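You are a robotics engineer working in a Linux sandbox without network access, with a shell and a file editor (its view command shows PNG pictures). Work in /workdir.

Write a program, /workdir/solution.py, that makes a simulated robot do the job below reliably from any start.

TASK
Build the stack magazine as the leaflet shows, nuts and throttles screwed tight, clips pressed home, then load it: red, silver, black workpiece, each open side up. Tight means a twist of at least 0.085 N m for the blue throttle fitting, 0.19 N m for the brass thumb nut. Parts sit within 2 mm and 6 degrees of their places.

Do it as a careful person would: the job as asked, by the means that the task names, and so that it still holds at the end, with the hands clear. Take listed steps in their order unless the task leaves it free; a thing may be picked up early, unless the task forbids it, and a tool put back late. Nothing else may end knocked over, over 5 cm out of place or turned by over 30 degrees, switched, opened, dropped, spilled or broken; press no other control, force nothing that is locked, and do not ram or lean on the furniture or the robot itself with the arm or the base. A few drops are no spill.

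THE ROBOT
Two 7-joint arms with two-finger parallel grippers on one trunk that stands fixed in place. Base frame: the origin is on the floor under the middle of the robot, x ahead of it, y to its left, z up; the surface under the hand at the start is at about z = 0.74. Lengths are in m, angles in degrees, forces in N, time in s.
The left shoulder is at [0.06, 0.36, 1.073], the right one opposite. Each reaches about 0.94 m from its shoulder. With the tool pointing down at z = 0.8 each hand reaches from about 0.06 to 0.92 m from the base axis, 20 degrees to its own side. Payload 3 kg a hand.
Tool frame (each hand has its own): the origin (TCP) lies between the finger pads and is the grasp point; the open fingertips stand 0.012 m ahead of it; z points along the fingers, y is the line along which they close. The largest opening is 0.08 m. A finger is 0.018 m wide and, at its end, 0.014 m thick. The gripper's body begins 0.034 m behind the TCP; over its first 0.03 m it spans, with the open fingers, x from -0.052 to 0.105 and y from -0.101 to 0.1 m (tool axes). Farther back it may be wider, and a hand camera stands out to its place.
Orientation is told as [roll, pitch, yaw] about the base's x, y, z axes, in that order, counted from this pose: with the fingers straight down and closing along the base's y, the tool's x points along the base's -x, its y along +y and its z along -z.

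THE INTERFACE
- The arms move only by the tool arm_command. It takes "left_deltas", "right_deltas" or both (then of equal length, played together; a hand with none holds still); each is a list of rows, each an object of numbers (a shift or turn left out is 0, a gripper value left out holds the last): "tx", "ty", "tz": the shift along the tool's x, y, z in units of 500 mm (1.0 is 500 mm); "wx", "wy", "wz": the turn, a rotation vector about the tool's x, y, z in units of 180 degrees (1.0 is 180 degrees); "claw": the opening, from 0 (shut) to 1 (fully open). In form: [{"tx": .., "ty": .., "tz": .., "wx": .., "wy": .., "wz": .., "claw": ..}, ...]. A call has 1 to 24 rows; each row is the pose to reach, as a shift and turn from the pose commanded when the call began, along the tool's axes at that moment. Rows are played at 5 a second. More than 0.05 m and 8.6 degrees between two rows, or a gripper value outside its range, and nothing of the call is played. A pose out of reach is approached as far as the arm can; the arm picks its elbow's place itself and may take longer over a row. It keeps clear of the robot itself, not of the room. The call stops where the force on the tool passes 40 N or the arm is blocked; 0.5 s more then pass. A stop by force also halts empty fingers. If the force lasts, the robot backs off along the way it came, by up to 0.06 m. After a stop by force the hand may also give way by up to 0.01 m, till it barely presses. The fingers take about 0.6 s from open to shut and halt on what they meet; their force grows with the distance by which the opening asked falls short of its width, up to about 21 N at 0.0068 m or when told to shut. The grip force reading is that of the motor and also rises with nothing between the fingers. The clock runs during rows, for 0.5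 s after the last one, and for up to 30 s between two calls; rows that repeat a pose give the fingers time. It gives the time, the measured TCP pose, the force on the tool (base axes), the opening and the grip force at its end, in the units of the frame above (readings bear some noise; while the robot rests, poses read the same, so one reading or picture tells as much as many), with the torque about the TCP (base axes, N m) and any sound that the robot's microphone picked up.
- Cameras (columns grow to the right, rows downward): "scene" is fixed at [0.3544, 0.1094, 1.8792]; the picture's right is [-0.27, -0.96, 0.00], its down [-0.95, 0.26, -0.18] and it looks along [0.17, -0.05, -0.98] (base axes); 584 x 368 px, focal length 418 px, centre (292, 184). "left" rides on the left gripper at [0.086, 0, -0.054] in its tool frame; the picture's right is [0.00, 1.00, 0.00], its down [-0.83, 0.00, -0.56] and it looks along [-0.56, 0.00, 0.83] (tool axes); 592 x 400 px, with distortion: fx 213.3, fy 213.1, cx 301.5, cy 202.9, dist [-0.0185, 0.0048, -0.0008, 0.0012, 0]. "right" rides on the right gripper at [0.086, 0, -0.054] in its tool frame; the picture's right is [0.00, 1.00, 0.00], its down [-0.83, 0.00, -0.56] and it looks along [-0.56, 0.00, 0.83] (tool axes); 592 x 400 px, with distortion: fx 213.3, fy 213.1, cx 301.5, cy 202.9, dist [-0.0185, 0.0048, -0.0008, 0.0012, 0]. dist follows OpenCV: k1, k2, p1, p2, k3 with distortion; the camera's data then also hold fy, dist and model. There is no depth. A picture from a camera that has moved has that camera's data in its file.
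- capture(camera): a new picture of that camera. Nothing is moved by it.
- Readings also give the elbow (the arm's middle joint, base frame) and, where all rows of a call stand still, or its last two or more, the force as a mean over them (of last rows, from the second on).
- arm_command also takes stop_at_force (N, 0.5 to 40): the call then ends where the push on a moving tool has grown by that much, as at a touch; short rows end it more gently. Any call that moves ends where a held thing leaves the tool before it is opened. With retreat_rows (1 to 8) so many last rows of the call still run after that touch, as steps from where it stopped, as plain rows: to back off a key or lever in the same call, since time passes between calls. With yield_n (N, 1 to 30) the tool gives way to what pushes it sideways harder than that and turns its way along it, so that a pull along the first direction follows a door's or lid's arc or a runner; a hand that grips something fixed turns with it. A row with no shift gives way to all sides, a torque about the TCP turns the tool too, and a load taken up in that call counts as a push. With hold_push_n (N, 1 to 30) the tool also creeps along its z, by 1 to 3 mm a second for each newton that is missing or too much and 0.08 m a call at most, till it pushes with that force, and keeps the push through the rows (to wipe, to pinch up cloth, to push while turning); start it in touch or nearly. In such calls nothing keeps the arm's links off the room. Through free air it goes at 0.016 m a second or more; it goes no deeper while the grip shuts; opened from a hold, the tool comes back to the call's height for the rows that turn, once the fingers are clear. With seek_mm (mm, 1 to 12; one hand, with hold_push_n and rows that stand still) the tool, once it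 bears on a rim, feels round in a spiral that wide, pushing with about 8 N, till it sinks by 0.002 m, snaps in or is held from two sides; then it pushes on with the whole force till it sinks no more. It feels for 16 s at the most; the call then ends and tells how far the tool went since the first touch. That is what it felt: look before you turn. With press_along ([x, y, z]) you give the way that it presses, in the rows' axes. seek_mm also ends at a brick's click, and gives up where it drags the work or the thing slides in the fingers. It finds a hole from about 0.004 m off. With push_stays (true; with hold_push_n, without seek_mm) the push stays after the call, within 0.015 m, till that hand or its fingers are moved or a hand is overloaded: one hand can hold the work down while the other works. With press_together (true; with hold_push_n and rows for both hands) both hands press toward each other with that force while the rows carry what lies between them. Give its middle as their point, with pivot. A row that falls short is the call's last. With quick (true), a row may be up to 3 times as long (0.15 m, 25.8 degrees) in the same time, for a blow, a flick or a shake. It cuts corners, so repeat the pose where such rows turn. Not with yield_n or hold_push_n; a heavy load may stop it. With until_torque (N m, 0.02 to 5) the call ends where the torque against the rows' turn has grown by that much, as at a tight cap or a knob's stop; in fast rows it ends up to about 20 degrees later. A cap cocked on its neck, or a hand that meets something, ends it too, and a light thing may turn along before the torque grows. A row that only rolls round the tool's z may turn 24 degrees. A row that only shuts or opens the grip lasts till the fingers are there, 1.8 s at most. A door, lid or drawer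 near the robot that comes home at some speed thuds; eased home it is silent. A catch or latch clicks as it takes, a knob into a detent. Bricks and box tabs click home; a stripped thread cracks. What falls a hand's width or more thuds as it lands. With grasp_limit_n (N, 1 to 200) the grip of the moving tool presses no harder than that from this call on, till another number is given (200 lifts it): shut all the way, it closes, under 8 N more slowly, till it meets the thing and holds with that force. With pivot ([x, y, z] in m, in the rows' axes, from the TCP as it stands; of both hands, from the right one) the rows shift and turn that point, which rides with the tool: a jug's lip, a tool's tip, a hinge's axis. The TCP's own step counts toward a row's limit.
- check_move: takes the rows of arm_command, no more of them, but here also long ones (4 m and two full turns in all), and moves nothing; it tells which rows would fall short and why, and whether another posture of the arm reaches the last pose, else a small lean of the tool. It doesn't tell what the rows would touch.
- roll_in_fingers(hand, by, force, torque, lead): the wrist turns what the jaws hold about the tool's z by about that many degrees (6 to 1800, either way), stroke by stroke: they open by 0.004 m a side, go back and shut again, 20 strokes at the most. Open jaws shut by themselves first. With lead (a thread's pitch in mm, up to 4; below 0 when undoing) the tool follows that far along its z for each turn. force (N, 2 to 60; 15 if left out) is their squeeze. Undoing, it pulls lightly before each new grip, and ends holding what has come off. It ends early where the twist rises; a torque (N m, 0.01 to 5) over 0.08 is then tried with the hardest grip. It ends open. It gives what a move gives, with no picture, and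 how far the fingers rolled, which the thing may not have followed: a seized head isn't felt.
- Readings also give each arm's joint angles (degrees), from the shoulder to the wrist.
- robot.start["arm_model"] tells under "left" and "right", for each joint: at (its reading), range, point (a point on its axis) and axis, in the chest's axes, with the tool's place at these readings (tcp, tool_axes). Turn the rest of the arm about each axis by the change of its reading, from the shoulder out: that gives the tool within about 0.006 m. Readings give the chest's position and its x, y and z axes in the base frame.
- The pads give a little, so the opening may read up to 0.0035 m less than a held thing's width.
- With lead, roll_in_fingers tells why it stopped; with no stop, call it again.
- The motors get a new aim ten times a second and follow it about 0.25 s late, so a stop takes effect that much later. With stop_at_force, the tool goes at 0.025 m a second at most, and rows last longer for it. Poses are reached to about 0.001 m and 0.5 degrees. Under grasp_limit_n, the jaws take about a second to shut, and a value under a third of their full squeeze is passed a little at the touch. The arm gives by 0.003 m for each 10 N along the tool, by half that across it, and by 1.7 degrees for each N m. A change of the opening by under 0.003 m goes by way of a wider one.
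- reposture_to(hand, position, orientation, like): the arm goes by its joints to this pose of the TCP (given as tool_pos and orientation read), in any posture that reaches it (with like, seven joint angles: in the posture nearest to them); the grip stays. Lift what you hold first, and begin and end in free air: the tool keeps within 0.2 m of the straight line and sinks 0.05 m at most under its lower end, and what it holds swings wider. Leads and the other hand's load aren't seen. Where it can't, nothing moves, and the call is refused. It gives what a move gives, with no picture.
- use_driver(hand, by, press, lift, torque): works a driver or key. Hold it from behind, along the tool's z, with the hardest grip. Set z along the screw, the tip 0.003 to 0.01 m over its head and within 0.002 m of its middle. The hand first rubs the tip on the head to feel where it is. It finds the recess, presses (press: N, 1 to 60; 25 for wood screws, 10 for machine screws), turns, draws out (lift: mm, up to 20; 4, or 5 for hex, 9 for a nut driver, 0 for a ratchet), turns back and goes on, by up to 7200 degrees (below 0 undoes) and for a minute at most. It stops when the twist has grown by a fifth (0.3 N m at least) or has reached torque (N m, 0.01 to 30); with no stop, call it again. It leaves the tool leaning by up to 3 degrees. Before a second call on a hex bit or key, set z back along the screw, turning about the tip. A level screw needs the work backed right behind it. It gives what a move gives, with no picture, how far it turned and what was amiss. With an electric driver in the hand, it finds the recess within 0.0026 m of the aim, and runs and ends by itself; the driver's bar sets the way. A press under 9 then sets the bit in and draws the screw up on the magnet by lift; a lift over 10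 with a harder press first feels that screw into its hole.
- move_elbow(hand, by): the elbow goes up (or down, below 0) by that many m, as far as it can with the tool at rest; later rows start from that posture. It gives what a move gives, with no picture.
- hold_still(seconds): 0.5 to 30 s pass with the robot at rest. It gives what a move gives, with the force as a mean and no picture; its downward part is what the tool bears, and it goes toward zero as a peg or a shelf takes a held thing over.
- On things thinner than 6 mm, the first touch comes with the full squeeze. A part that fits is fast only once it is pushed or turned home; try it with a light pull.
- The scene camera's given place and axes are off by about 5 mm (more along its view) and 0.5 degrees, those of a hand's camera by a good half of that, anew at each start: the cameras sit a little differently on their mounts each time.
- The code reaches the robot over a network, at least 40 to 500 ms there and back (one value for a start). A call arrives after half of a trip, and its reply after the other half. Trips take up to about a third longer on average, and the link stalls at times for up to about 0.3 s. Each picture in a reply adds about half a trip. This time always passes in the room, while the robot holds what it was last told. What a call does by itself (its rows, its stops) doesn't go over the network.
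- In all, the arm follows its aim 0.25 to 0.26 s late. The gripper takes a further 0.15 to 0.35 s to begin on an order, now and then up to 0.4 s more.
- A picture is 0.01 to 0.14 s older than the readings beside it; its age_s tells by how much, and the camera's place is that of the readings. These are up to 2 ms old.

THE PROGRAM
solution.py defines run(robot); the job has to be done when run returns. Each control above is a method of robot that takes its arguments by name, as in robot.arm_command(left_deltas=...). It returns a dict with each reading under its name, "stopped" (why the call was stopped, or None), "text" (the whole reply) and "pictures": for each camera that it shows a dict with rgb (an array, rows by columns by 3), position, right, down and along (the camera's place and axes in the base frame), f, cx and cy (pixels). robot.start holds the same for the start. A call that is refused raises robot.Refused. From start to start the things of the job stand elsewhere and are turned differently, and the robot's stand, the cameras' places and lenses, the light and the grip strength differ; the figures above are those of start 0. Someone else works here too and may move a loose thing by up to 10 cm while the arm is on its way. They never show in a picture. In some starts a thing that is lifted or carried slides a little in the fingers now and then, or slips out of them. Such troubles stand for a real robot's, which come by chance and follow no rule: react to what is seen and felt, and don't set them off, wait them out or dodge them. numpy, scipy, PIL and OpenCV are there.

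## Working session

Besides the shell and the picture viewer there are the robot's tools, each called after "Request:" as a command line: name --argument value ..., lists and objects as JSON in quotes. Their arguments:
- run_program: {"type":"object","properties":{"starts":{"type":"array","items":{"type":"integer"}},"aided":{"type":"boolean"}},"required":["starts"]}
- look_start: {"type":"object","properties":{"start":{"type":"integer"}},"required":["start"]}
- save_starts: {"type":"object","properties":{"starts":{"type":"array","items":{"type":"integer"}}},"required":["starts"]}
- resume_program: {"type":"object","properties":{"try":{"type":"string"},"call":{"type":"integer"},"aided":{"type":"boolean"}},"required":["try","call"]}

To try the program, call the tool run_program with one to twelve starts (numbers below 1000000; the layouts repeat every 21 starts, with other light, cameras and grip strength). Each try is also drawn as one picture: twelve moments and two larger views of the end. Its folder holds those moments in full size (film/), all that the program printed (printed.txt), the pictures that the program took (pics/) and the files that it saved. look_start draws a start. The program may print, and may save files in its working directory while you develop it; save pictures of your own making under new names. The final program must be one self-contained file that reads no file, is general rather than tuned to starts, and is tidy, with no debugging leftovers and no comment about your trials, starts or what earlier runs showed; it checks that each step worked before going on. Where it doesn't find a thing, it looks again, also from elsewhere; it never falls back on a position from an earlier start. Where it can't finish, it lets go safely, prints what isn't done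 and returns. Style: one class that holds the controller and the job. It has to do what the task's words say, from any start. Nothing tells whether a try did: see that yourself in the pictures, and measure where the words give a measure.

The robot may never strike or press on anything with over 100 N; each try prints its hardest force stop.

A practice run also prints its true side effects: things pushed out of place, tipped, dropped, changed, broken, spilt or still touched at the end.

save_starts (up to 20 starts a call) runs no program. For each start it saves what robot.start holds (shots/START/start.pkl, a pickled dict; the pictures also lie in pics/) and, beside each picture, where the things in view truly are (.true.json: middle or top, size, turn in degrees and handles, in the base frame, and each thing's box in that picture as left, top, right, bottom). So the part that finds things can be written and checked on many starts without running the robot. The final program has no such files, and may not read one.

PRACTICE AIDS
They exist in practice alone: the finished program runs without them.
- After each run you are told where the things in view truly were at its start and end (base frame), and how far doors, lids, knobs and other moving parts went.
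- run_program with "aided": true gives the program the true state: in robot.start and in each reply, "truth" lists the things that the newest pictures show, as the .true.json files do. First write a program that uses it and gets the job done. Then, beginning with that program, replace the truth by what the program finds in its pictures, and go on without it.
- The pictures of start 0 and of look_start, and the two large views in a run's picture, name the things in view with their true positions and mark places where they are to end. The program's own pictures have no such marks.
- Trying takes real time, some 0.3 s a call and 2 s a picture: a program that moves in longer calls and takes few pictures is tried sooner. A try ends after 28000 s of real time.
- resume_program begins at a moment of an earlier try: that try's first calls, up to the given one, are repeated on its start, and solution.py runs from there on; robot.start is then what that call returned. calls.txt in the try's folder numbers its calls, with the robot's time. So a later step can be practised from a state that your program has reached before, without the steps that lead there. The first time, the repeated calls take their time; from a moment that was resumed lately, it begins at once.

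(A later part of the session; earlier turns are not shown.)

```bash
cd /workdir/dev; cat src/c_plan.py
```

```text
# ---------------------------------------------------------------- room to move

CELL = 0.002
CORNER = np.array([0.0, -1.0])
SPOTS = grid(np.arange(700) * CELL + CORNER[0], np.arange(1000) * CELL + CORNER[1])
MARGINS = (0.002, 0.006, 0.014)
CARD_SLOPE, CARD_HEIGHT = np.tan(np.radians(60)), 0.26


def disc(radius):
    return cv2.getStructuringElement(cv2.MORPH_ELLIPSE, (2 * int(round(radius)) + 1,) * 2)


def cells(points):
    index = np.rint((points[..., :2] - CORNER) / CELL).astype(int)
    return np.clip(index[..., 1], 0, SPOTS.shape[0] - 1), np.clip(index[..., 0], 0, SPOTS.shape[1] - 1)


def with_parts(heights, parts):
    """A copy of a map of heights over the table with these parts added."""
    heights = heights.copy()
    for part in parts:
        low, high = (cells(corner) for corner in bounds(part.shape, part.frame))
        patch = slice(low[0], high[0] + 1), slice(low[1], high[1] + 1)
        heights[patch] = np.maximum(heights[patch], top_view(part.shape, part.frame, SPOTS[patch])[1] - TABLE)
    return heights


def map_furniture(views, parts, plate):
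    """Heights of all that is on the table but is no part, and where the table is bare or holds only parts."""
    spots, green = SPOTS[::2, ::2], COLOURS.index("table")
    bare = cv2.morphologyEx(np.uint8(colour_map(views, at_height(spots, TABLE))[..., green] > 0.2), cv2.MORPH_OPEN, disc(1))
    _, index, stats, _ = cv2.connectedComponentsWithStats(bare)
    main = np.uint8(index == 1 + stats[1:, cv2.CC_STAT_AREA].argmax())
    top = cv2.fillConvexPoly(np.zeros_like(main), cv2.convexHull(cv2.findNonZero(main)), 1)
    near_parts = cv2.dilate(np.uint8(with_parts(np.zeros(SPOTS.shape[:2]), parts)[::2, ::2] > 0), disc(7))
    taken = (cv2.erode(top, disc(3)) > 0) & (bare == 0) & (near_parts == 0)
    heights, rising = np.zeros(taken.shape, np.float32), taken.copy()
    for level in np.arange(0.012, CARD_HEIGHT, 0.012):
        heights[rising] = level
        if rising.any():
            column = at_height(spots[rising], TABLE + level)
            column = np.resize(column, (len(column) // 1000 + 1, 1000, 3))
            rising[rising] = colour_map(views, column)[..., green].ravel()[:np.sum(rising)] < 0.1
    _, index, stats, middles = cv2.connectedComponentsWithStats(np.uint8(taken))
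    large = [i for i in range(1, len(stats)) if stats[i, cv2.CC_STAT_AREA] * (2 * CELL) ** 2 > 0.03]
    if large:
        card = index == min(large, key=lambda i: abs(middles[i, 1] * 2 * CELL + CORNER[1] - plate.frame[1, 3]))
        foot = np.array([spots[row, card[row].argmax()] for row in np.flatnonzero(card.any(1))])
        foot = foot[foot[:, 0] <= np.percentile(foot[:, 0], 60)]
        slant, start = np.polyfit(foot[:, 1], foot[:, 0], 1)
        behind = spots[..., 0] - slant * spots[..., 1] - start + 0.007
        card = cv2.fillConvexPoly(np.zeros_like(main), cv2.convexHull(cv2.findNonZero(np.uint8(card))), 1) > 0
        heights[card] = np.clip(behind * CARD_SLOPE, 0.004, CARD_HEIGHT)[card]
    free = cv2.erode(top, disc(3)) & np.uint8(heights == 0)
    return [cv2.resize(m, SPOTS.shape[1::-1], interpolation=cv2.INTER_NEAREST) for m in (heights, free)]


def padded(heights):
    """The heights in the base frame, grown all round by each of the margins."""
    heights = np.float32(heights)
    return [TABLE + np.maximum(cv2.dilate(np.where(heights > 0, heights + np.float32(m), 0), disc(m / CELL)), 0.001)
            for m in MARGINS]


def skin(shape, step):
    """Points on the faces of the boxes round a shape's solids."""
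    points = []
    for s in shape:
        ticks = [np.linspace(a, b, int((b - a) / step) + 2) for a, b in zip(s.low, s.high)]
        block = np.stack(np.meshgrid(*ticks), -1).reshape(-1, 3)
        points.append(block[np.any((block == s.low) | (block == s.high), 1)])
    return np.concatenate(points)


BODY = np.r_[skin([box(-18, 18, -101, 101, -34, -34), box(-52, -28, -17, 17, -44, -44), box(70, 89, -13, 13, -43, -43)], 0.009),
             skin([box(-24, 24, -102, 102, -100, -50), box(-52, 106, -17, 17, -100, -62), box(-50, 50, -85, 85, -150, -100),
                   box(-55, 55, -55, 55, -270, -150)], 0.024)]


def finger_points(gap):
    return skin([box(-half, half, side * (gap * 500 + inner), side * (gap * 500 + outer), z0, z1) for side in (-1, 1)
                 for inner, outer, half, z0, z1 in ((0, 14, 9, -12, 12), (2, 21, 10, -34, -12))], 0.007)


@cache
def hand_points(gap):
    return np.r_[finger_points(gap), BODY]


def headroom(points, heights):
    """How high the lowest of these points is over a map of heights."""
    return (points[..., 2] - heights[cells(points)]).min(-1)


def laid_on(shape, frame, heights):
    """The frame, lowered and tilted until the shape rests on these heights over the table."""
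    points = apply(frame, skin(shape, 0.004))
    middle = points.mean(0)
    levers = np.c_[np.ones(len(points)), (points - middle)[:, :2]]
    lack = TABLE + heights[cells(points)] - points[:, 2]
    rise, along_x, along_y = linprog([1, 0, 0], -levers, -lack, bounds=[(None, None), (-0.5, 0.5), (-0.5, 0.5)]).x
    if lack.max() - rise < 0.002:
        return raised(frame, lack.max())
    return twist(np.r_[middle + UP * rise, along_y, -along_x, 0]) @ shift(*-middle) @ frame


def side_of(hand):
    return 1 if hand == "left" else -1


def other_hand(hand):
    return HANDS[hand == "left"]


def nearer_hand(point):
    return HANDS[int(point[1] < 0)]


def shoulder(hand):
    return np.array([0.06, 0.36 * side_of(hand), 1.073])


def stretch(hand, tool):
    """The distance from the shoulder to the wrist; the arm is straight at 0.719 m."""
    offset = tool[:3, 3] - 0.207 * tool[:3, 2] - shoulder(hand)
    along = offset @ tool[:3, 2]
    return np.hypot(along, norm(offset - along * tool[:3, 2]) - 0.088)


def lean_of(tool):
    """The rotation vector that takes straight down to where the fingers point."""
    axis = np.cross(-UP, tool[:3, 2])
    return axis / (norm(axis) + 1e-12) * np.arctan2(norm(axis), -tool[2, 2])


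def middle_yaw(hand, point):
    """The yaw at which the last joint is in the middle of its range when the tool is at this point."""
    offset = point - shoulder(hand)
    return np.degrees(np.arctan2(offset[1], offset[0])) - 45 * side_of(hand)


def wrist_turn(hand, tool):
    """How far the last joint is from the middle of its range, which is 164 degrees either way."""
    return wrap(heading(inv(twist(np.r_[0, 0, 0, lean_of(tool)])) @ tool @ DOWN) - middle_yaw(hand, tool[:3, 3]))


def tool_at(point, lean, yaw):
    return twist(np.r_[point, lean]) @ turn("z", yaw) @ DOWN


def raised(frame, height):
    return shift(z=height) @ frame


def pose_cost(hand, tool, points, maps):
    """What speaks against this pose of the hand: inf if it is out of reach or would touch something."""
    reach = stretch(hand, tool)
    if not 0.3 < reach < 0.714 or tool[1, 3] * side_of(hand) < -0.25:
        return np.inf
    wrist, placed = abs(wrist_turn(hand, tool)), apply(tool, points)
    spots = cells(placed)
    tight = [np.any(placed[:, 2] < heights[spots]) for heights in maps]
    if tight[0] or wrist > 154:
        return np.inf
    return (3 * tight[1] + tight[2] + (max(reach - 0.66, 0) / 0.03) ** 2 + (max(reach - 0.704, 0) / 0.004) ** 2
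            + (max(wrist - 90, 0) / 45) ** 3 + wrist / 400 + (np.degrees(norm(lean_of(tool))) / 15) ** 1.5)


def detours(ends):
    """The corners of several ways between two states of the hand: straight, bowed to a side, or drawn back."""
    along = (ends[1] - ends[0])[:2]
    across = np.array([-along[1], along[0]]) / (norm(along) + 1e-9)
    for bow, back in [(bow, 0) for bow in (0, 0.05, -0.05, 0.1, -0.1)] + [(0, back) for back in (0.06, 0.12, 0.2)]:
        corners = ends[0] + np.outer((0, 0, 1, 1) if back else (0, 0.3, 0.7, 1), ends[1] - ends[0])
        lowest, highest = np.minimum(ends[:, :2].min(0), (0.6, -0.25)), np.maximum(ends[:, :2].max(0), (0.7, 0.25))
        highest[0] = max(highest[0] - back, lowest[0])
        corners[1:3, :2] = np.clip(corners[1:3, :2] + bow * across, lowest, highest)
        yield corners


def route(hand, start, goal, points, heights, stride):
    """Poses from start to goal, on the shortest and lowest way that lets these points (tool frame) pass over the heights."""
    ends = np.array([np.r_[end[:3, 3], lean_of(end), middle_yaw(hand, end[:3, 3]) + wrist_turn(hand, end)]
                     for end in (start, goal)])
    scale, ways = np.array([1, 1, 0, 0.2, 0.2, 0.2, 0.002]), []
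    for corners in detours(ends):
        trail = np.concatenate([np.linspace(a, b, 2 + int(norm((b - a) * scale) / 0.01)) for a, b in zip(corners, corners[1:])])
        tools = [tool_at(s[:3], s[3:6], s[6]) for s in trail]
        floor = np.array([tool[2, 3] + 0.004 - headroom(apply(tool, points), heights) for tool in tools])
        floor[[0, -1]] = np.maximum(floor[[0, -1]], ends[:, 2])
        along = np.r_[0, np.cumsum(norm(np.diff(trail, axis=0) * scale, axis=1))]
        trail[:, 2] = np.max(floor - 0.03 / stride * np.maximum(np.abs(along - along[:, None]) - 0.015, 0), 1)
        trail = np.array([ends[0], *trail, ends[1]])
        effort = norm(np.diff(trail[:, :3], axis=0) * [1, 1, 2], axis=1) @ (trail[1:, 2] - TABLE)
        ways.append((effort + 5 * max(max(stretch(hand, tool) for tool in tools) - 0.71, 0), trail))
    trail = min(ways, key=lambda way: way[0])[1]
    pace = np.array([stride, stride, 0.8 * stride, 0.1, 0.1, 0.1, 7.0])
    clock = np.r_[0, np.cumsum(norm(np.diff(trail, axis=0) / pace, axis=1) + 1e-6)]
    ticks = np.unique(np.r_[0.5, clock[1], np.arange(1.5, clock[-1] - 1.2), clock[-2], clock[-1] - np.array([1.2, 0.5, 0.15])].round(2))
    states = np.stack([np.interp(ticks[ticks > 0], clock, column) for column in trail.T], 1)
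    return [tool_at(s[:3], s[3:6], s[6]) for s in states] + [goal]


# ---------------------------------------------------------------- the parts and the leaflet

def kind(period, count, grips, entry=0.0, clips=False, thread=0.0, torque=0.0, turn_at=0.0, relay=8):
    """Symmetry in degrees (0: round), how many there are, the grips, and how the part goes into its place.

    A grip is (x, height of the fingertips, yaw of the jaws, width, cost) in the part's frame, in mm and degrees.
    The part goes `entry` mm deep into its place, the last `thread` mm of that by being screwed, with the TCP
    `turn_at` mm over its seat.
    `relay` is the cost of setting it down on the way, which is high for parts that topple easily.
    """
    return Record(period=period, count=count, grips=grips, entry=entry * MM, clips=clips, thread=thread * MM,
                  torque=torque, turn_at=turn_at * MM, relay=relay)


def new_part(name, frame, carrier=None):
    return Record(name=name, shape=SHAPES[name], frame=frame, carrier=carrier, lost=False, confirmed=False, misses=[])


def both_ways(x, tip, yaw, width, cost):
    return [(x, tip, yaw, width, cost), (x, tip, yaw + 180, width, cost)]


LOOSE_GRIP = 10
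KINDS = {
    "plate": kind(360, 1, []),
    "holder": kind(360, 1, []),
    "bridge": kind(180, 1, [(0, 9.5, yaw, 58, 0) for yaw in range(0, 180, 15)], 20),
    "rail": kind(180, 2, [(x, tip, 0, 16, x ** 2 / 300 + cost) for x in (0, 25, -25, 45, -45, 66, -66)
                          for tip, cost in ((11, 0), (18, LOOSE_GRIP))], 47),
    "cylinder": kind(360, 1, both_ways(3, 3, 0, 18, 0) + [spec for x, tip in product((-44, 44), (6, 15.5))
                                                           for spec in both_ways(x, tip, 0, 22, LOOSE_GRIP + tip / 2)], 10, clips=True),
    "pusher": kind(360, 1, both_ways(-17, 7, 0, 41, 0) + both_ways(11.2, 14.5, 90, 73.7, 7)
                   + both_ways(30, 7, 0, 41, LOOSE_GRIP) + both_ways(0, 15.5, 0, 41, 2 * LOOSE_GRIP), 27),
    "tube": kind(0, 1, [(0, 45, 0, 49.6, 0)], 11.5),
    "red workpiece": kind(0, 1, [(0, 14, 0, 39.6, 0)], 11),
    "stop": kind(180, 1, [(0, 8, 90, 18, 1), (0, 8, 0, 55.5, 0)], 27),
    "silver workpiece": kind(0, 1, [(0, 14, 0, 39.6, 0)], 11),
    "black workpiece": kind(0, 1, [(0, 14, 0, 39.6, 0)], 11),
    "nut": kind(0, 2, [(0, 14.5, 0, 24.2, 0)], 11.5, thread=5.9, torque=0.22, turn_at=26.7),
    "throttle": kind(0, 2, [(0, 16, 0, 16, 0)], 6.3, thread=2.3, torque=0.115, turn_at=23.5, relay=30),
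    "sensor": kind(360, 1, both_ways(0, 8, 0, 25.2, 0) + both_ways(-1.6, 8, 90, 18.7, LOOSE_GRIP), 6.5, clips=True),
    "pin": kind(0, 1, [(0, 19.5, 0, 13.6, 0)], 17.2, relay=40),
    "reed": kind(180, 2, [(0, 9, 0, 23.2, 0), (0, 12, 90, 11.2, LOOSE_GRIP)], 12.3, clips=True),
}
REVERSIBLE = ("rail", "tube")
LEAD = 0.8
PITCHES = (0, 10, -10, 20, -20, 30, -30, 40, 50)
QUARTER_TURNS = ((0, -34), (0, -26), (0, -15), (180, 56), (180, 65))


def upright(frame):
    return frame[2, 2] > 0.71


def slack_of(frame):
    return STANDING if frame[2, 2] > 0.9999 else PROPPED


def turned_about(shape, frame):
    """The frame after half a turn about the upright through the shape's middle."""
    middle = shift(*apply(frame, np.mean(bounds(shape), 0)))
    return middle @ turn("z", 180) @ inv(middle) @ frame


@cache
def lookalikes(name):
    """Rolls of a part about its x after which only its marks tell the difference."""
    centre = shift(z=SHAPES[name][0].high[2] / 2)
    return [centre @ turn("x", roll) @ inv(centre) for roll in (90, 180, 270) if name in MARKS]


@cache
def spins(name):
    """The turns about its own axis that leave a part as it is."""
    return [turn("z", yaw) for yaw in range(0, 360, KINDS[name].period or 15)]


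@cache
def rests(name):
    """The ways in which a part can stand or lie at the origin, upright first."""
    turns = [turn("y", 90), turn("x", 90), turn("y", -90), turn("x", -90)][:{0: 1, 180: 2, 360: 4}[KINDS[name].period]]
    turns += [turn("x", 180)] * (name not in REVERSIBLE)
    return [np.eye(4)] + [resting(SHAPES[name], rotation) for rotation in turns if KINDS[name].grips]


def rest_of(name, frame):
    """Which of its rests is the nearest to how a part lies at this frame."""
    return int(np.argmax([max(rest[2, :3] @ (frame @ spin)[2, :3] for spin in spins(name)) for rest in rests(name)]))


def resting(shape, rotation):
    low, high = bounds(shape, rotation)
    return shift(*-(low + high)[:2] / 2, -low[2]) @ rotation


def size(name, rest):
    """A part's length, width and height in mm."""
    low, high = bounds(SHAPES[name], rest)
    return (high - low) / MM


def grip(rest, spec, pitch):
    """A way to hold a part that rests so, with the fingers leaning by this pitch."""
    x, tip, yaw, width, cost = spec
    gap, leaning = round(min(width + 11, 80)) * MM, turn("y", pitch) @ DOWN
    lowest = apply(leaning, hand_points(gap)[:-len(BODY)])[:, 2].min()
    tool = shift(x * MM, 0, tip * MM - lowest) @ turn("z", yaw) @ leaning
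    return Record(pose=inv(rest) @ tool, width=width * MM, gap=gap, cost=cost)


def toppled_specs(name, rest):
    """Where the jaws can take a part that lies in this rest: across it either way, and off its middle if it is long."""
    length, width, height = size(name, rest)
    tip = max(min(height / 2 - 5, 40), height - 25, 1.5)
    places = {spec[0] + rest[0, 3] / MM for spec in KINDS[name].grips} if length > 90 else {0}
    specs = [spec for x in places for spec in both_ways(x, tip, 0, width, LOOSE_GRIP + x ** 2 / 300)]
    return [spec for spec in specs + both_ways(0, tip, 90, length, LOOSE_GRIP + 3) if spec[3] < 72]


@cache
def grips(name, index):
    """The grips on a part that is in its rest of this index."""
    rest = rests(name)[index]
    return [grip(rest, spec, pitch) for spec, pitch in product(toppled_specs(name, rest) if index else KINDS[name].grips, PITCHES)]


@cache
def quarter_turn(name, index):
    """How a toppled part is let go after a quarter turn toward upright, and the grips that can give it that turn."""
    for axis in (2, 0, 1):
        rising = rests(name)[index][:3, axis]
        rest = resting(SHAPES[name], turn("z", 180 - np.degrees(np.arctan2(rising[1], rising[0]))) @ rests(name)[index])
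        length, width, height = size(name, rest)
        if abs(rising[2]) < 0.5 and width < 70:
            break
    on_end = not KINDS[name].period and abs(rest[2, 2]) > 0.5
    x = 0 if length > 90 else -4 if on_end else max(1.5, length / 4 - 6) - length / 2
    turning = [grip(rest, (x, max(height / 2 - 10, 1.5), yaw, width, 0), pitch) for yaw, pitch in QUARTER_TURNS]
    turning = [way for way in turning if spares_body(SHAPES[name], way)]
    turned = resting(SHAPES[name], pose(rotation=np.rint((turn("y", 90) @ rest)[:3, :3])))
    lowest = max((apply(turned @ way.pose, hand_points(way.gap))[:, 2].min() for way in turning[:1]), default=1)
    return raised(turned, max(0.0025 - lowest, 0)), turning


def spares_body(shape, way):
    """Whether a part that is held in this way keeps clear of the hand's body."""
    low, high = bounds(shape)
    points = apply(way.pose, BODY)
    return not np.any(np.all((points > low - 0.002) & (points < high + 0.002), 1))


def holds(name, frame, ways, maps):
    """Those of the ways (hand, grip) that work on a part at this frame, each at its best turn, the cheapest first."""
    found, turns = [], spins(name)
    for hand, grip in ways:
        tools = [frame @ spin @ grip.pose for spin in turns]
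        costs = [pose_cost(hand, tool, hand_points(grip.gap), maps) for tool in tools]
        best = np.argmin(costs)
        if costs[best] < np.inf:
            found.append(Record(cost=costs[best] + grip.cost, hand=hand, grip=grip, spin=turns[best]))
    return sorted(found, key=lambda hold: hold.cost)


def picks_at(name, frame, maps):
    """The ways to take up a part that lies at this frame."""
    return holds(name, frame, product(HANDS, grips(name, rest_of(name, frame))), maps)


def strokes(part):
    """Ways for shut fingertips to draw a long part along: hooked behind a side, or lengthwise, pushing on its top.

    Each tells the fingertips' trail, the push (N) that they keep up on it, the frames that the part passes, and a cost.
    """
    flat = shift(*part.frame[:2, 3], TABLE) @ turn("z", np.degrees(np.arctan2(part.frame[1, 0], part.frame[0, 0])))
    low, high = bounds(part.shape, inv(flat) @ part.frame)
    half, middle = min(-low[0], high[0]), (low[1] + high[1]) / 2

    def stroke(point, motions, push):
        return Record(trail=np.array([apply(flat @ motion, np.array(point)) for motion in motions]), push=push,
                      frames=[flat @ motion @ inv(flat) @ part.frame for motion in motions[7::4]], cost=0)

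    for x, sign in product((-0.75 * half, 0, 0.75 * half), (-1, 1)):
        lever = np.copysign(np.hypot(x, half), x) if x else 10.0
        swings = np.degrees(-sign * np.linspace(-0.009, min(0.05, 0.6 * abs(lever)), 16) / lever)
        yield stroke((x, middle + sign * (high[1] - middle + 0.006), high[2] - 0.008),
                     [shift(x - lever) @ turn("z", swing) @ shift(lever - x) for swing in swings], 0)
        if x * sign >= 0:
            yield stroke((x, middle, high[2] + 0.003), [shift(sign * way) for way in np.linspace(0, 0.075, 16)], 3.5)


def shoves(part):
    """Ways for shut fingertips to move a small part straight ahead, from behind or by its top, told like strokes."""
    points, ways = apply(part.frame, skin(part.shape, 0.004)), np.linspace(0, 0.06, 16)
    middle, foot, top = points.mean(0), points[:, 2].min(), points[:, 2].max()
    for yaw in range(0, 360, 30):
        flat = shift(*middle[:2]) @ turn("z", yaw)
        behind, ahead = apply(inv(flat), points)[:, 0].min() - 0.012, flat[:3, 0]
        starts = [((behind, aside, foot + 0.004), 0, 200 * abs(aside)) for aside in (0, -0.007, 0.007)]
        starts += [((behind, 0, top - 0.005), 0, 4), ((0, 0, top + 0.003), 3.5, 8), ((0.007, 0, top + 0.003), 3.5, 10)]
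        for start, push, cost in starts:
            yield Record(trail=apply(flat, np.array(start)) + np.outer(ways, ahead), push=push, cost=cost,
                         frames=[shift(*ahead * (way - 0.008)) @ part.frame for way in ways[7::4]])


@cache
def fingertip_poses():
    """Poses of the hand with shut fingers whose lowest edge is at the origin."""
    tools = [turn("z", yaw) @ turn("y", pitch) @ DOWN for yaw, pitch in product(range(0, 360, 15), PITCHES)]
    fingers = [apply(tool, finger_points(0)) for tool in tools]
    return [shift(*-tips[tips[:, 2] < tips[:, 2].min() + 1e-4].mean(0)) @ tool for tool, tips in zip(tools, fingers)]


def fingertip_way(*stations):
    """The hand and the one of those poses that suit all stations best; a station is a point and the maps that hold there."""
    ways = []
    for hand, tips in product(HANDS, fingertip_poses()):
        cost = 0
        for point, maps in stations:
            cost += cost < np.inf and pose_cost(hand, shift(*point) @ tips, hand_points(0), maps) / len(stations)
        ways.append(Record(hand=hand, pose=tips, cost=cost))
    return cheapest(way for way in ways if way.cost < np.inf)


def best_of_each_hand(found):
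    return [hold for hand in HANDS for hold in [h for h in found if h.hand == hand][:3]]


def cheapest(plans):
    return min(filter(None, plans), key=lambda plan: plan.cost, default=None)


def new_plan(cost, part, hold, spot=None, stroke=None):
    """What to do with a part next: hold it for its place, set it down at a spot, or draw it by a stroke."""
    return Record(cost=cost, part=part, hold=hold, spot=spot, stroke=stroke)


def direct_plan(part, picks, places):
    """The cheapest way to take a part up in a grip that will also do at its place."""
    return cheapest(new_plan(pick.cost + place.cost, part, pick)
                    for pick, place in product(picks, places) if pick.hand == place.hand and pick.grip is place.grip)


def step(name, x, y, z, base=None, fall=0.0):
    """A step of the leaflet: which part goes where on the plate (mm), on which other part, and how far it falls."""
    return Record(name=name, seat=shift(x * MM, y * MM, z * MM), base=base, fall=fall * MM)


def assembly(steps):
    return SHAPES["plate"] + [s for done in steps for s in moved(SHAPES[done.name], done.seat)]


LEAFLET = [
    step("rail", 80, -29.5, 14), step("rail", 80, 29.5, 14),
    step("stop", 165, 0, 14), step("pusher", 10, 0, 14),
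    step("cylinder", -110, 0, 20.4),
    step("throttle", -154, 0, 36.1, "cylinder"), step("throttle", -66, 0, 36.1, "cylinder"),
    step("pin", -28, 0, 17.6, "cylinder"),
    step("sensor", 165, 0, 38.3, "stop"), step("reed", -130, 0, 28.1, "cylinder"), step("reed", -90, 0, 28.1, "cylinder"),
    step("bridge", 80, 0, 41),
    step("nut", 42, -29.5, 49), step("nut", 118, 29.5, 49),
    step("tube", 80, 0, 49.8, "bridge"),
    step("red workpiece", 80, 0, 14, "tube", 95), step("silver workpiece", 80, 0, 39, "tube", 70),
    step("black workpiece", 80, 0, 64, "tube", 45),
]
STUD = (0.042, -0.0295, 0)
WORK_AREA = ((0.24, 1.02), (-0.6, 0.64))
TABLE_MIDDLE = shift(0.63, 0.02, TABLE)
STANDING = (8, 8, 0, 0, 0, 12)
PROPPED = (8, 8, 6, 12, 12, 12)
SLIDES = [np.eye(4), shift(z=0.004), shift(z=0.009), shift(0.005), shift(-0.005)]
NUDGES = [np.eye(4), shift(0.007), shift(-0.007), shift(y=0.007), shift(y=-0.007), turn("z", 3), turn("z", -3)]
LEVELS = (0, 0.014, 0.028, 0.044)
LIKELY, SURE = 1.1, 1.6
CRAMPED, AWKWARD = 8, 45
ATTEMPTS = 6
```

```bash
cd /workdir/dev; sed -n 1,420p src/d_job.py
```

```text
class Assembler:
    """Drives both arms through the leaflet's steps and keeps track of where every loose part is."""

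    def __init__(self, robot):
        self.robot = robot
        self.mishaps = (RuntimeError, ValueError, cv2.error, robot.Refused)
        self.readings = dict(robot.start)
        self.mounts = {hand: MOUNT.copy() for hand in HANDS}
        self.tones = {}
        self.parts, self.done, self.faults = [], [], []
        self.furniture = np.zeros(SPOTS.shape[:2], np.float32)
        self.plate = self.free = self.load = None
        self.clips_home = 0

    # ------------------------------------------------------------ arms

    def call(self, control, **arguments):
        """Works one of the robot's controls; counts the clips that snap in or pop out, and notices a lost load."""
        reply = getattr(self.robot, control)(**arguments)
        self.readings.update(reply)
        sounds = str(reply.get("heard", ""))
        self.clips_home += sounds.count("snap") - sounds.count("pop")
        if self.load and self.gap(self.load.hand) < max(self.load.width - 0.006, 0.001):
            self.note_slip()
        return reply

    def note_slip(self):
        """The fingers have closed further: the held part hangs by a thin piece at its top, or it has fallen."""
        part, tool = self.load, self.tool(self.load.hand)
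        part.frame = tool @ part.held
        if self.gap(part.hand) > 0.0015:
            part.frame = raised(part.frame, tool[2, 3] - 0.008 - bounds(part.shape, part.frame)[1][2])
            part.held, part.width = inv(tool) @ part.frame, self.gap(part.hand) + 0.001
        else:
            part.lost, self.load = True, None
        raise RuntimeError(f"the {part.name} slipped in the fingers")

    def tool(self, hand):
        rotation = Rotation.from_euler("xyz", self.readings[f"{hand}_orientation"], degrees=True).as_matrix()
        return pose(self.readings[f"{hand}_tool_pos"], rotation) @ DOWN

    def gap(self, hand):
        return self.readings[f"{hand}_finger_gap"]

    def play(self, paths, gap=None, **options):
        """Sends each hand along its poses, counted from where it is measured to be; False if the call was stopped."""
        origins = {hand: self.tool(hand) for hand in paths}
        for first in range(0, len(next(iter(paths.values()))), 24):
            rows = {}
            for hand, path in paths.items():
                goals = path[first:first + 24]
                steps = [untwist(inv(origins[hand]) @ goal) / np.repeat([0.5, np.pi], 3) for goal in goals]
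                rows[f"{hand}_deltas"] = [dict(zip(("tx", "ty", "tz", "wx", "wy", "wz"), map(float, s))) for s in steps]
                if gap is not None:
                    rows[f"{hand}_deltas"][0]["claw"] = float(np.clip(gap / 0.08, 0, 1))
                origins[hand] = goals[-1]
            stopped = self.call("arm_command", **rows, **options)["stopped"]
            if stopped or any(norm((self.tool(hand) - origins[hand])[:3, 3]) > 0.015 for hand in paths):
                return False
        return True

    def line(self, hand, goal, stride):
        start = self.tool(hand)
        way, spin = (goal - start)[:3, 3], untwist(inv(start) @ goal)[3:]
        count = int(max(norm(way) / stride, np.degrees(norm(spin)) / 6)) + 1
        return [shift(*way * k / count) @ start @ twist(np.r_[0, 0, 0, spin * k / count]) for k in range(1, count + 1)]

    def move(self, hand, goal, stride=0.015, **options):
        return self.play({hand: self.line(hand, goal, stride)}, **options)

    def lift(self, hand, height, stride=0.015, **options):
        return self.move(hand, raised(self.tool(hand), height), stride, **options)

    def set_gap(self, hand, gap):
        self.play({hand: [self.tool(hand)]}, gap)

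    def press(self, hand, force, trail=np.zeros((3, 3)), **options):
        """Lets the hand creep straight down until it pushes with this force, and keep that up through a trail of shifts."""
        tool = self.tool(hand)
        self.play({hand: [shift(*way) @ tool for way in trail]}, hold_push_n=force, press_along=(-tool[2, :3]).tolist(), **options)

    def heights(self, *without):
        return with_parts(self.furniture, [p for p in self.parts if not any(p is other for other in without)])

    def follow_route(self, hand, goal, gap=None):
        """An empty hand goes high over the table; one that carries a part goes lower and more slowly."""
        points, floor, stride = hand_points(round(max(self.gap(hand), gap or 0), 3)), 0.08, 0.04
        if self.load and self.load.hand == hand:
            points, floor, stride = np.r_[points, apply(self.load.held, skin(self.load.shape, 0.008))], 0.025, 0.025
        heights = np.maximum(padded(self.heights(self.load))[-1], TABLE + floor)
        return self.play({hand: route(hand, self.tool(hand), goal, points, heights, stride)}, gap)

    def travel(self, hand, goal, gap=None):
        """Takes the hand to a pose, over and round whatever is in the way; an arm that is wound up is unwound first."""
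        for attempt in range(3):
            if attempt or abs(self.readings[f"{hand}_joint angles"][2]) > 75:
                aloft = tool_at((0.62, 0.3 * side_of(hand), 1.05), (0, 0, 0), 0)
                self.lift(hand, 0.04)
                self.follow_route(hand, aloft)
                self.call("reposture_to", hand=hand, position=aloft[:3, 3].tolist(), orientation=[0, 0, 0],
                          like=[0, 10, 0, 115, 0, 55, 0])
            if self.follow_route(hand, goal, gap):
                return
        raise RuntimeError(f"the {hand} arm was held up on its way")

    def park(self, hand):
        rest = tool_at((0.58, 0.56 * side_of(hand), 1.05), (0, 0, 0), 0)
        if norm((self.tool(hand) - rest)[:3, 3]) > 0.03:
            self.travel(hand, rest)

    def approach(self, hand, goal):
        """Clears the other arm away and takes this one's open hand to the goal."""
        self.park(other_hand(hand))
        self.travel(hand, goal, None if self.load else 0.08)

    # ------------------------------------------------------------ eyes

    def look(self, hand):
        picture = self.robot.capture(camera=hand)["pictures"][hand]
        axes = np.array([picture["right"], picture["down"], picture["along"]]).T
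        told = pose(picture["position"], Rotation.from_matrix(axes).as_matrix()) @ inv(MOUNT)
        apart = untwist(inv(told) @ self.tool(hand))
        image = cv2.GaussianBlur(np.float32(picture["rgb"]), (0, 0), 0.6)
        view = Record(hand=hand, tool=told @ twist(apart / 2 * (norm(apart[:3]) < 0.0015)), mount=self.mounts[hand],
                      gap=self.gap(hand), image=image, level=float(np.median(image)), fx=picture["f"],
                      fy=picture.get("fy", picture["f"]), cx=picture["cx"], cy=picture["cy"],
                      dist=picture.get("dist", np.zeros(5)))
        if hand in self.tones:
            label_colours(view, self.tones[hand])
        return view

    def look_from(self, hand, point, yaw):
        """A view with the fingers straight down at this point, or as near to it as the arm reaches."""
        goal = tool_at(point, (0, 0, 0), yaw)
        while stretch(hand, goal) > 0.69:
            goal = shift(-0.01) @ goal
        self.approach(hand, goal)
        return self.look(hand)

    def look_down(self, hand, point):
        """A view with the camera itself at this point and the fingers straight down."""
        tools = [shift(*point) @ turn("z", yaw) @ DOWN @ shift(*-MOUNT[:3, 3]) for yaw in range(0, 360, 15)]
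        maps = padded(self.heights())
        self.approach(hand, min(tools, key=lambda tool: (pose_cost(hand, tool, hand_points(0.08), maps), stretch(hand, tool))))
        return self.look(hand)

    def look_round(self, point):
        """Three views of the table round a point."""
        hand = self.load.hand if self.load else nearer_hand(point)
        x, y = max(point[0], 0.42), np.clip(point[1], -0.45, 0.45)
        return [self.look_from(hand, (x + ahead, y + aside, TABLE + 0.17), 0)
                for ahead, aside in ((-0.03, 0.09), (0.07, 0), (-0.03, -0.09))]

    def scan(self):
        """Views of the whole table, from both hands at once."""
        views = []
        for x, y in ((0.38, 0.42), (0.38, 0.17), (0.58, 0.17), (0.76, 0.17), (0.76, 0.41), (0.58, 0.42)):
            paths = {hand: self.line(hand, tool_at((x, y * side_of(hand), 1.045), (0, 0, 0), 0), 0.04) for hand in HANDS}
            rows = max(map(len, paths.values())) + 1
            self.play({hand: path + path[-1:] * (rows - len(path)) for hand, path in paths.items()})
            views += [self.look(hand) for hand in HANDS]
        return views

    def others(self, part):
        return [p for p in self.parts if p is not part and not p.lost and distance(p.frame, part.frame) < 0.35]

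    def search(self, part, views, area, stances, count=3, levels=(0,), hints=()):
        """Places that look like the part, the likeliest first: in the area, in these stances and at these levels."""
        others = [p for p in self.parts if p is not part and not p.lost]
        below = np.float32(with_parts(np.zeros_like(self.furniture), [p for p in others if p.carrier is not part]))
        below, nearby = cv2.erode(below, disc(1)), cv2.dilate(below, disc(6))
        cell, guesses = 0.002 if KINDS[part.name].grips else 0.004, [(0.5, hint) for hint in hints]
        for stance, level in product(stances, levels):
            guesses += match_shape(part.shape, raised(stance, level), views, area,
                                   KINDS[part.name].period if upright(stance) else 360, count - bool(level), cell,
                                   lambda spots: nearby[cells(spots)] > level - 0.01)
        if part.name in ("pusher", "sensor"):
            guesses += [(score, turned_about(part.shape, frame)) for score, frame in guesses]
        taken = [p.frame for p in others if p.name == part.name]
        taken += [self.plate.frame @ step.seat for step in self.done if step.name == part.name]
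        found = []
        for score, guess in guesses:
            frame = laid_on(part.shape, guess, below) if len(levels) > 1 else guess
            propped = len(levels) > 1 and (bounds(part.shape, frame)[0][2] > TABLE + 0.001 or np.abs(frame[2, :3]).max() < 0.9999)
            nearest = nearest_views(views, frame)
            trial = rate(part, frame, nearest, PROPPED if propped else slack_of(frame), others)
            trial.frame = open_end_found(trial, nearest[0]) if nearest and len(stances) > 1 else trial.frame
            points = apply(trial.frame, skin(part.shape, 0.01))
            sunk = TABLE + np.median(below[cells(points)]) - points[:, 2].min() > 0.006
            misses = sum(norm((trial.frame - place)[:3, 3]) < 0.008 for place in part.misses)
            trial.score = score - 0.15 * (int(propped) + (not upright(frame)) + 2 * sunk + misses)
            if all(norm((trial.frame - place)[:3, 3]) > 0.012 for place in taken):
                found.append(trial)
        return sorted(found, key=lambda trial: -trial.merit - trial.score)

    def survey(self):
        """Finds all parts and obstacles, and how each camera sits on its hand."""
        views = self.scan()
        for hand in HANDS:
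            self.tones[hand] = table_tone([view for view in views if view.hand == hand])
        for view in views:
            label_colours(view, self.tones[view.hand])
        self.parts = []
        self.plate = self.enlist("plate", views)
        if self.plate.lost:
            raise RuntimeError("the plate is not to be seen")
        self.furniture, self.free = map_furniture(views, self.parts, self.plate)
        x, y = self.plate.frame[:2, 3]
        for hand, (yaw, aside) in product(HANDS, ((75, 0.11), (0, 0.1), (-75, 0.15))):
            views.append(self.look_from(hand, (x - 0.01, y + aside * side_of(hand), 0.88), yaw * side_of(hand)))
        calibrate(self.mounts, self.parts, views, (10, 10, 8, 6, 4, 3, 2.5))
        holder = self.enlist("holder", views)
        self.parts += [new_part("reed", holder.frame @ shift(x, 0, 0.021), holder) for x in (-0.023, 0.023)]
        for name in KINDS:
            for _ in range(KINDS[name].count - sum(part.name == name for part in self.parts)):
                self.enlist(name, views)
        self.find_lost()
        seen = [part for part in self.parts if not part.lost]
        calibrate(self.mounts, [p for p in seen if p.name in ("plate", "rail", "bridge", "stop")], views, (3, 2.5, 2.5))
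        self.furniture, self.free = map_furniture(views, seen, self.plate)

    def enlist(self, name, views):
        """Adds a part of this kind to the known ones, as lost if the views don't show it clearly."""
        part = new_part(name, TABLE_MIDDLE)
        found = self.search(part, views, WORK_AREA, [np.eye(4)], KINDS[name].count + 2)
        part.lost = not found or found[0].merit + found[0].score < LIKELY
        part.frame = found[0].frame if found else part.frame
        self.parts.append(part)
        return part

    def settle(self, part, frame):
        """Takes note of a part's place, and of that of the parts that it carries."""
        for rider in self.parts:
            if rider.carrier is part:
                rider.frame, rider.lost = frame @ inv(part.frame) @ rider.frame, False
        part.frame, part.lost = frame, False

    def locate(self, part):
        """Looks for a part that is not where it was: first round that place, then over the whole table."""
        views = self.look_round(part.frame[:3, 3])
        if part.carrier:
            carriers = self.search(part.carrier, views, around(part.carrier.frame, 0.15), [np.eye(4)])
            if carriers and carriers[0].merit > LIKELY and distance(carriers[0].frame, part.carrier.frame) > 0.004:
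                return self.settle(part.carrier, carriers[0].frame)
        stances, hints = [np.eye(4)], []
        if KINDS[part.name].grips:
            stances = rests(part.name)
            hints = [shift(x, y) @ part.frame for x, y in product((0, -0.009, 0.009), repeat=2) if self.lies_on_plate(part)]
        levels = LEVELS if KINDS[part.name].grips else (0,)
        found = self.search(part, views, around(part.frame, 0.2), stances, 3, levels, hints)
        if not found or found[0].merit + found[0].score < SURE:
            for hand in HANDS:
                self.park(hand)
            found += self.search(part, views + self.scan(), WORK_AREA, stances, 3, levels)
        best = max(found, key=lambda trial: trial.merit + trial.score, default=None)
        if best and best.merit + best.score > LIKELY:
            part.confirmed = distance(part.frame, best.frame) < 0.005
            part.carrier = part.carrier if part.confirmed else None
            self.settle(part, best.frame)

    def find_lost(self):
        for part in self.parts:
            if part.lost:
                self.locate(part)
        if self.plate.lost:
            raise RuntimeError("the plate is not to be seen")

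    def recognise(self, part, view):
        """Takes the part's exact place from a close view; False if the view doesn't show it there."""
        others, frame = self.others(part), part.frame
        kept = rate(part, frame, [view], slack_of(frame), others)
        nearby = self.search(part, [view], around(frame, 0.05), [shift(*-frame[:2, 3], -TABLE) @ frame], 1)
        best = max([kept] + [trial for trial in nearby if trial.merit > kept.merit + 0.1], key=lambda trial: trial.merit)
        if best.support < (0.4 if upright(open_end_found(best, view)) else 0.25) or best.colour < 0.3:
            part.lost = True
            part.misses.append(frame)
            return False
        trials = [best] + [rate(part, best.frame @ roll, [view], PROPPED, others) for roll in lookalikes(part.name)]
        best = max(trials, key=lambda trial: trial.merit + 0.08 * (trial is trials[0]) + 0.25 * markings(trial, view))
        if part.name == "sensor" and upright(best.frame) and arrow_skew(best, view) > 0:
            best.frame = best.frame @ turn("z", 180)
        self.settle(part, open_end_found(best, view))
        return True

    def check_neighbours(self, part, view):
        """Marks the parts near this one as lost if the view shows that they are gone; True if all are in place."""
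        gone = [other for other in self.others(part) if distance(other.frame, part.frame) < 0.2
                and not other.confirmed and vanished(other, view, self.others(other))]
        for other in gone:
            other.lost = True
        return not gone

    def track_plate(self, view):
        """Takes the plate's place from a view, or looks for it if it has been moved; False in that case."""
        trial = rate(self.plate, self.plate.frame, [view], (4, 4, 0, 0, 0, 2), self.others(self.plate))
        if trial.support < 0.5 or distance(trial.frame, self.plate.frame) > 0.002:
            again = [rate(self.plate, trial.frame @ nudge, [view], (4, 4, 0, 0, 0, 2), self.others(self.plate)) for nudge in NUDGES]
            trial = max([trial] + again, key=lambda trial: trial.support)
        if trial.support < 0.3:
            self.plate.lost = True
            self.find_lost()
            return False
        self.settle(self.plate, trial.frame)
        return True

    # ------------------------------------------------------------ planning

    def target(self, step):
        """Where the step's part is to be let go, in the base frame."""
        return raised(self.plate.frame @ step.seat, step.fall)

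    def places(self, step, maps, ways=None):
        """The ways to hold the step's part at its place, by default those with a firm grip."""
        ways = [way for way in grips(step.name, 0) if way.cost < LOOSE_GRIP] if ways is None else ways
        return holds(step.name, self.target(step), product(HANDS, ways), maps)

    def free_spots(self, part, rest, heights, shun):
        """Frames on the bare table where the part could rest, each with a cost for being crowded or out of the way."""
        room = cv2.distanceTransform(np.uint8((heights == 0) & (self.free > 0)), cv2.DIST_L2, 3) * CELL
        footprint, found = skin(part.shape, 0.01), []
        yaws = range(0, (KINDS[part.name].period or 1) if upright(rest) else 360, 30)
        for x, y in product(np.arange(0.34, 0.82, 0.02), np.arange(-0.4, 0.41, 0.02)):
            place = shift(x, y, TABLE)
            if room[cells(place[:3, 3])] < 0.02 or (shun and distance(place, shun.frame) < 0.18):
                continue
            way = distance(place, part.frame) + distance(place, self.plate.frame)
            far = max(max(norm(place[:2, 3] - shoulder(hand)[:2]) for hand in HANDS) - 0.74, 0)
            for spot in (place @ turn("z", yaw) @ rest for yaw in yaws):
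                space = room[cells(apply(spot, footprint))].min()
                if space > 0.012:
                    found.append((spot, 0.04 / min(space, 0.03) + 3 * way + 10 * far))
        found.sort(key=lambda item: item[1])
        return found[:30] + found[30::max(len(found) // 120, 1)]

    def plan_relay(self, part, picks, rest, seconds=(), shun=None):
        """How to set the part down on the table as in `rest`, where one of the second holds can take it up again."""
        heights = self.heights(part)
        maps, plans = padded(heights), []
        for spot, crowding in self.free_spots(part, rest, heights, shun) if picks else ():
            onward = min((second.cost + take.cost for second in seconds
                          for take in holds(part.name, spot, [(second.hand, second.grip)], maps)), default=np.inf)
            for pick in best_of_each_hand(picks) if onward < np.inf or not seconds else ():
                for put in holds(part.name, spot, [(pick.hand, pick.grip)], maps):
                    cost = pick.cost + put.cost - put.grip.cost + crowding + (onward if seconds else 0)
                    plans.append(new_plan(cost + KINDS[part.name].relay, part, pick, spot))
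        return cheapest(plans)

    def plan_aside(self, part, shun):
        """How to move a part as it lies to a free spot, away from another one."""
        rest = rests(part.name)[rest_of(part.name, part.frame)]
        return self.plan_relay(part, picks_at(part.name, part.frame, padded(self.heights(part))), rest, shun=shun)

    def plan_righting(self, part, step, maps):
        """How to give a toppled part a quarter turn, or to move it to where there is room for that."""
        index = rest_of(part.name, part.frame)
        turned, turning = quarter_turn(part.name, index)
        turns = holds(part.name, part.frame, product(HANDS, turning), maps)
        places = self.places(step, maps, turning) if upright(turned) and not (KINDS[part.name].period or step.fall) else []
        seconds = [Record(hand=hand, grip=way, cost=20) for hand, way in product(HANDS, turning)
                   if apply(turned @ way.pose, hand_points(way.gap))[:, 2].min() > 0.0015]
        return (direct_plan(part, turns, places) or self.plan_relay(part, turns, turned)
                or self.plan_relay(part, picks_at(part.name, part.frame, maps), rests(part.name)[index], seconds))

    def plan(self, part, step, *without):
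        """How to take the part up: for its place in one go, or else for a free spot where it can be gripped anew."""
        maps = padded(self.heights(part, *without))
        if rest_of(part.name, part.frame):
            return self.plan_righting(part, step, maps)
        picks, places = picks_at(part.name, part.frame, maps), self.places(step, maps)
        for place in places:
            place.cost *= 2
        direct = direct_plan(part, picks, places)
        if not places or (direct and direct.cost < picks[0].cost + places[0].cost + KINDS[part.name].relay + 2):
            return direct
        return cheapest([direct, self.plan_relay(part, picks, np.eye(4), best_of_each_hand(places))])

    def plan_drawing(self, part, *without):
        """How to draw a part that no grip suits to where one does, or at least toward the middle of the table."""
        before, after, plans = padded(self.heights(*without)), padded(self.heights(part, *without)), []
        floor, long = bounds(part.shape, part.frame)[0][2], size(part.name, np.eye(4))[0] > 90 and abs(part.frame[2, 0]) < 0.1
        for stroke in strokes(part) if long else shoves(part):
            swept = cells(np.concatenate([apply(frame, skin(part.shape, 0.008)) for frame in stroke.frames]))
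            if after[0][swept].max() > floor + 0.004 or not self.free[swept].all():
                continue
            way = fingertip_way((stroke.trail[0], before), (stroke.trail[8], after), (stroke.trail[-1], after))
            picks = picks_at(part.name, stroke.frames[-1], after) if way else []
            gain = distance(part.frame, TABLE_MIDDLE) - distance(stroke.frames[-1], TABLE_MIDDLE)
            if picks or (way and gain > 0.01):
                cost = AWKWARD / 2 + stroke.cost + way.cost + (picks[0].cost if picks else 2 * AWKWARD) - 100 * gain
                plans.append(new_plan(cost, part, way, stroke=stroke))
        return cheapest(plans)

    def plan_clearing(self, part, step):
        """How to take a loose part out of the way that keeps the hand from this one or from its place."""
        def apart(other):
            return min(distance(other.frame, part.frame), distance(other.frame, self.target(step)) + 0.05)

        near = [other for other in self.loose() if other is not part and not other.carrier and apart(other) < 0.22]
        plans = []
        for other in sorted(near, key=apart)[:4]:
            after = self.plan(part, step, other) or self.plan_drawing(part, other)
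            plan = after and self.plan_aside(other, part)
            if plan:
                plan.cost += after.cost
                plans.append(plan)
        return cheapest(plans)

    def loose(self):
        return [part for part in self.parts if KINDS[part.name].grips and not part.lost]

    def lies_on_plate(self, part):
        points = apply(inv(self.plate.frame) @ part.frame, skin(part.shape, 0.01))
        return np.any(np.all(np.abs(points[:, :2]) < (0.176, 0.044), 1))

    def next_move(self, step):
        """The best way to get on with the step; what has fallen on the plate comes first."""
        plan = cheapest(self.plan(part, step) if part.name == step.name else self.plan_aside(part, self.plate)
                        for part in self.loose() if self.lies_on_plate(part))
```

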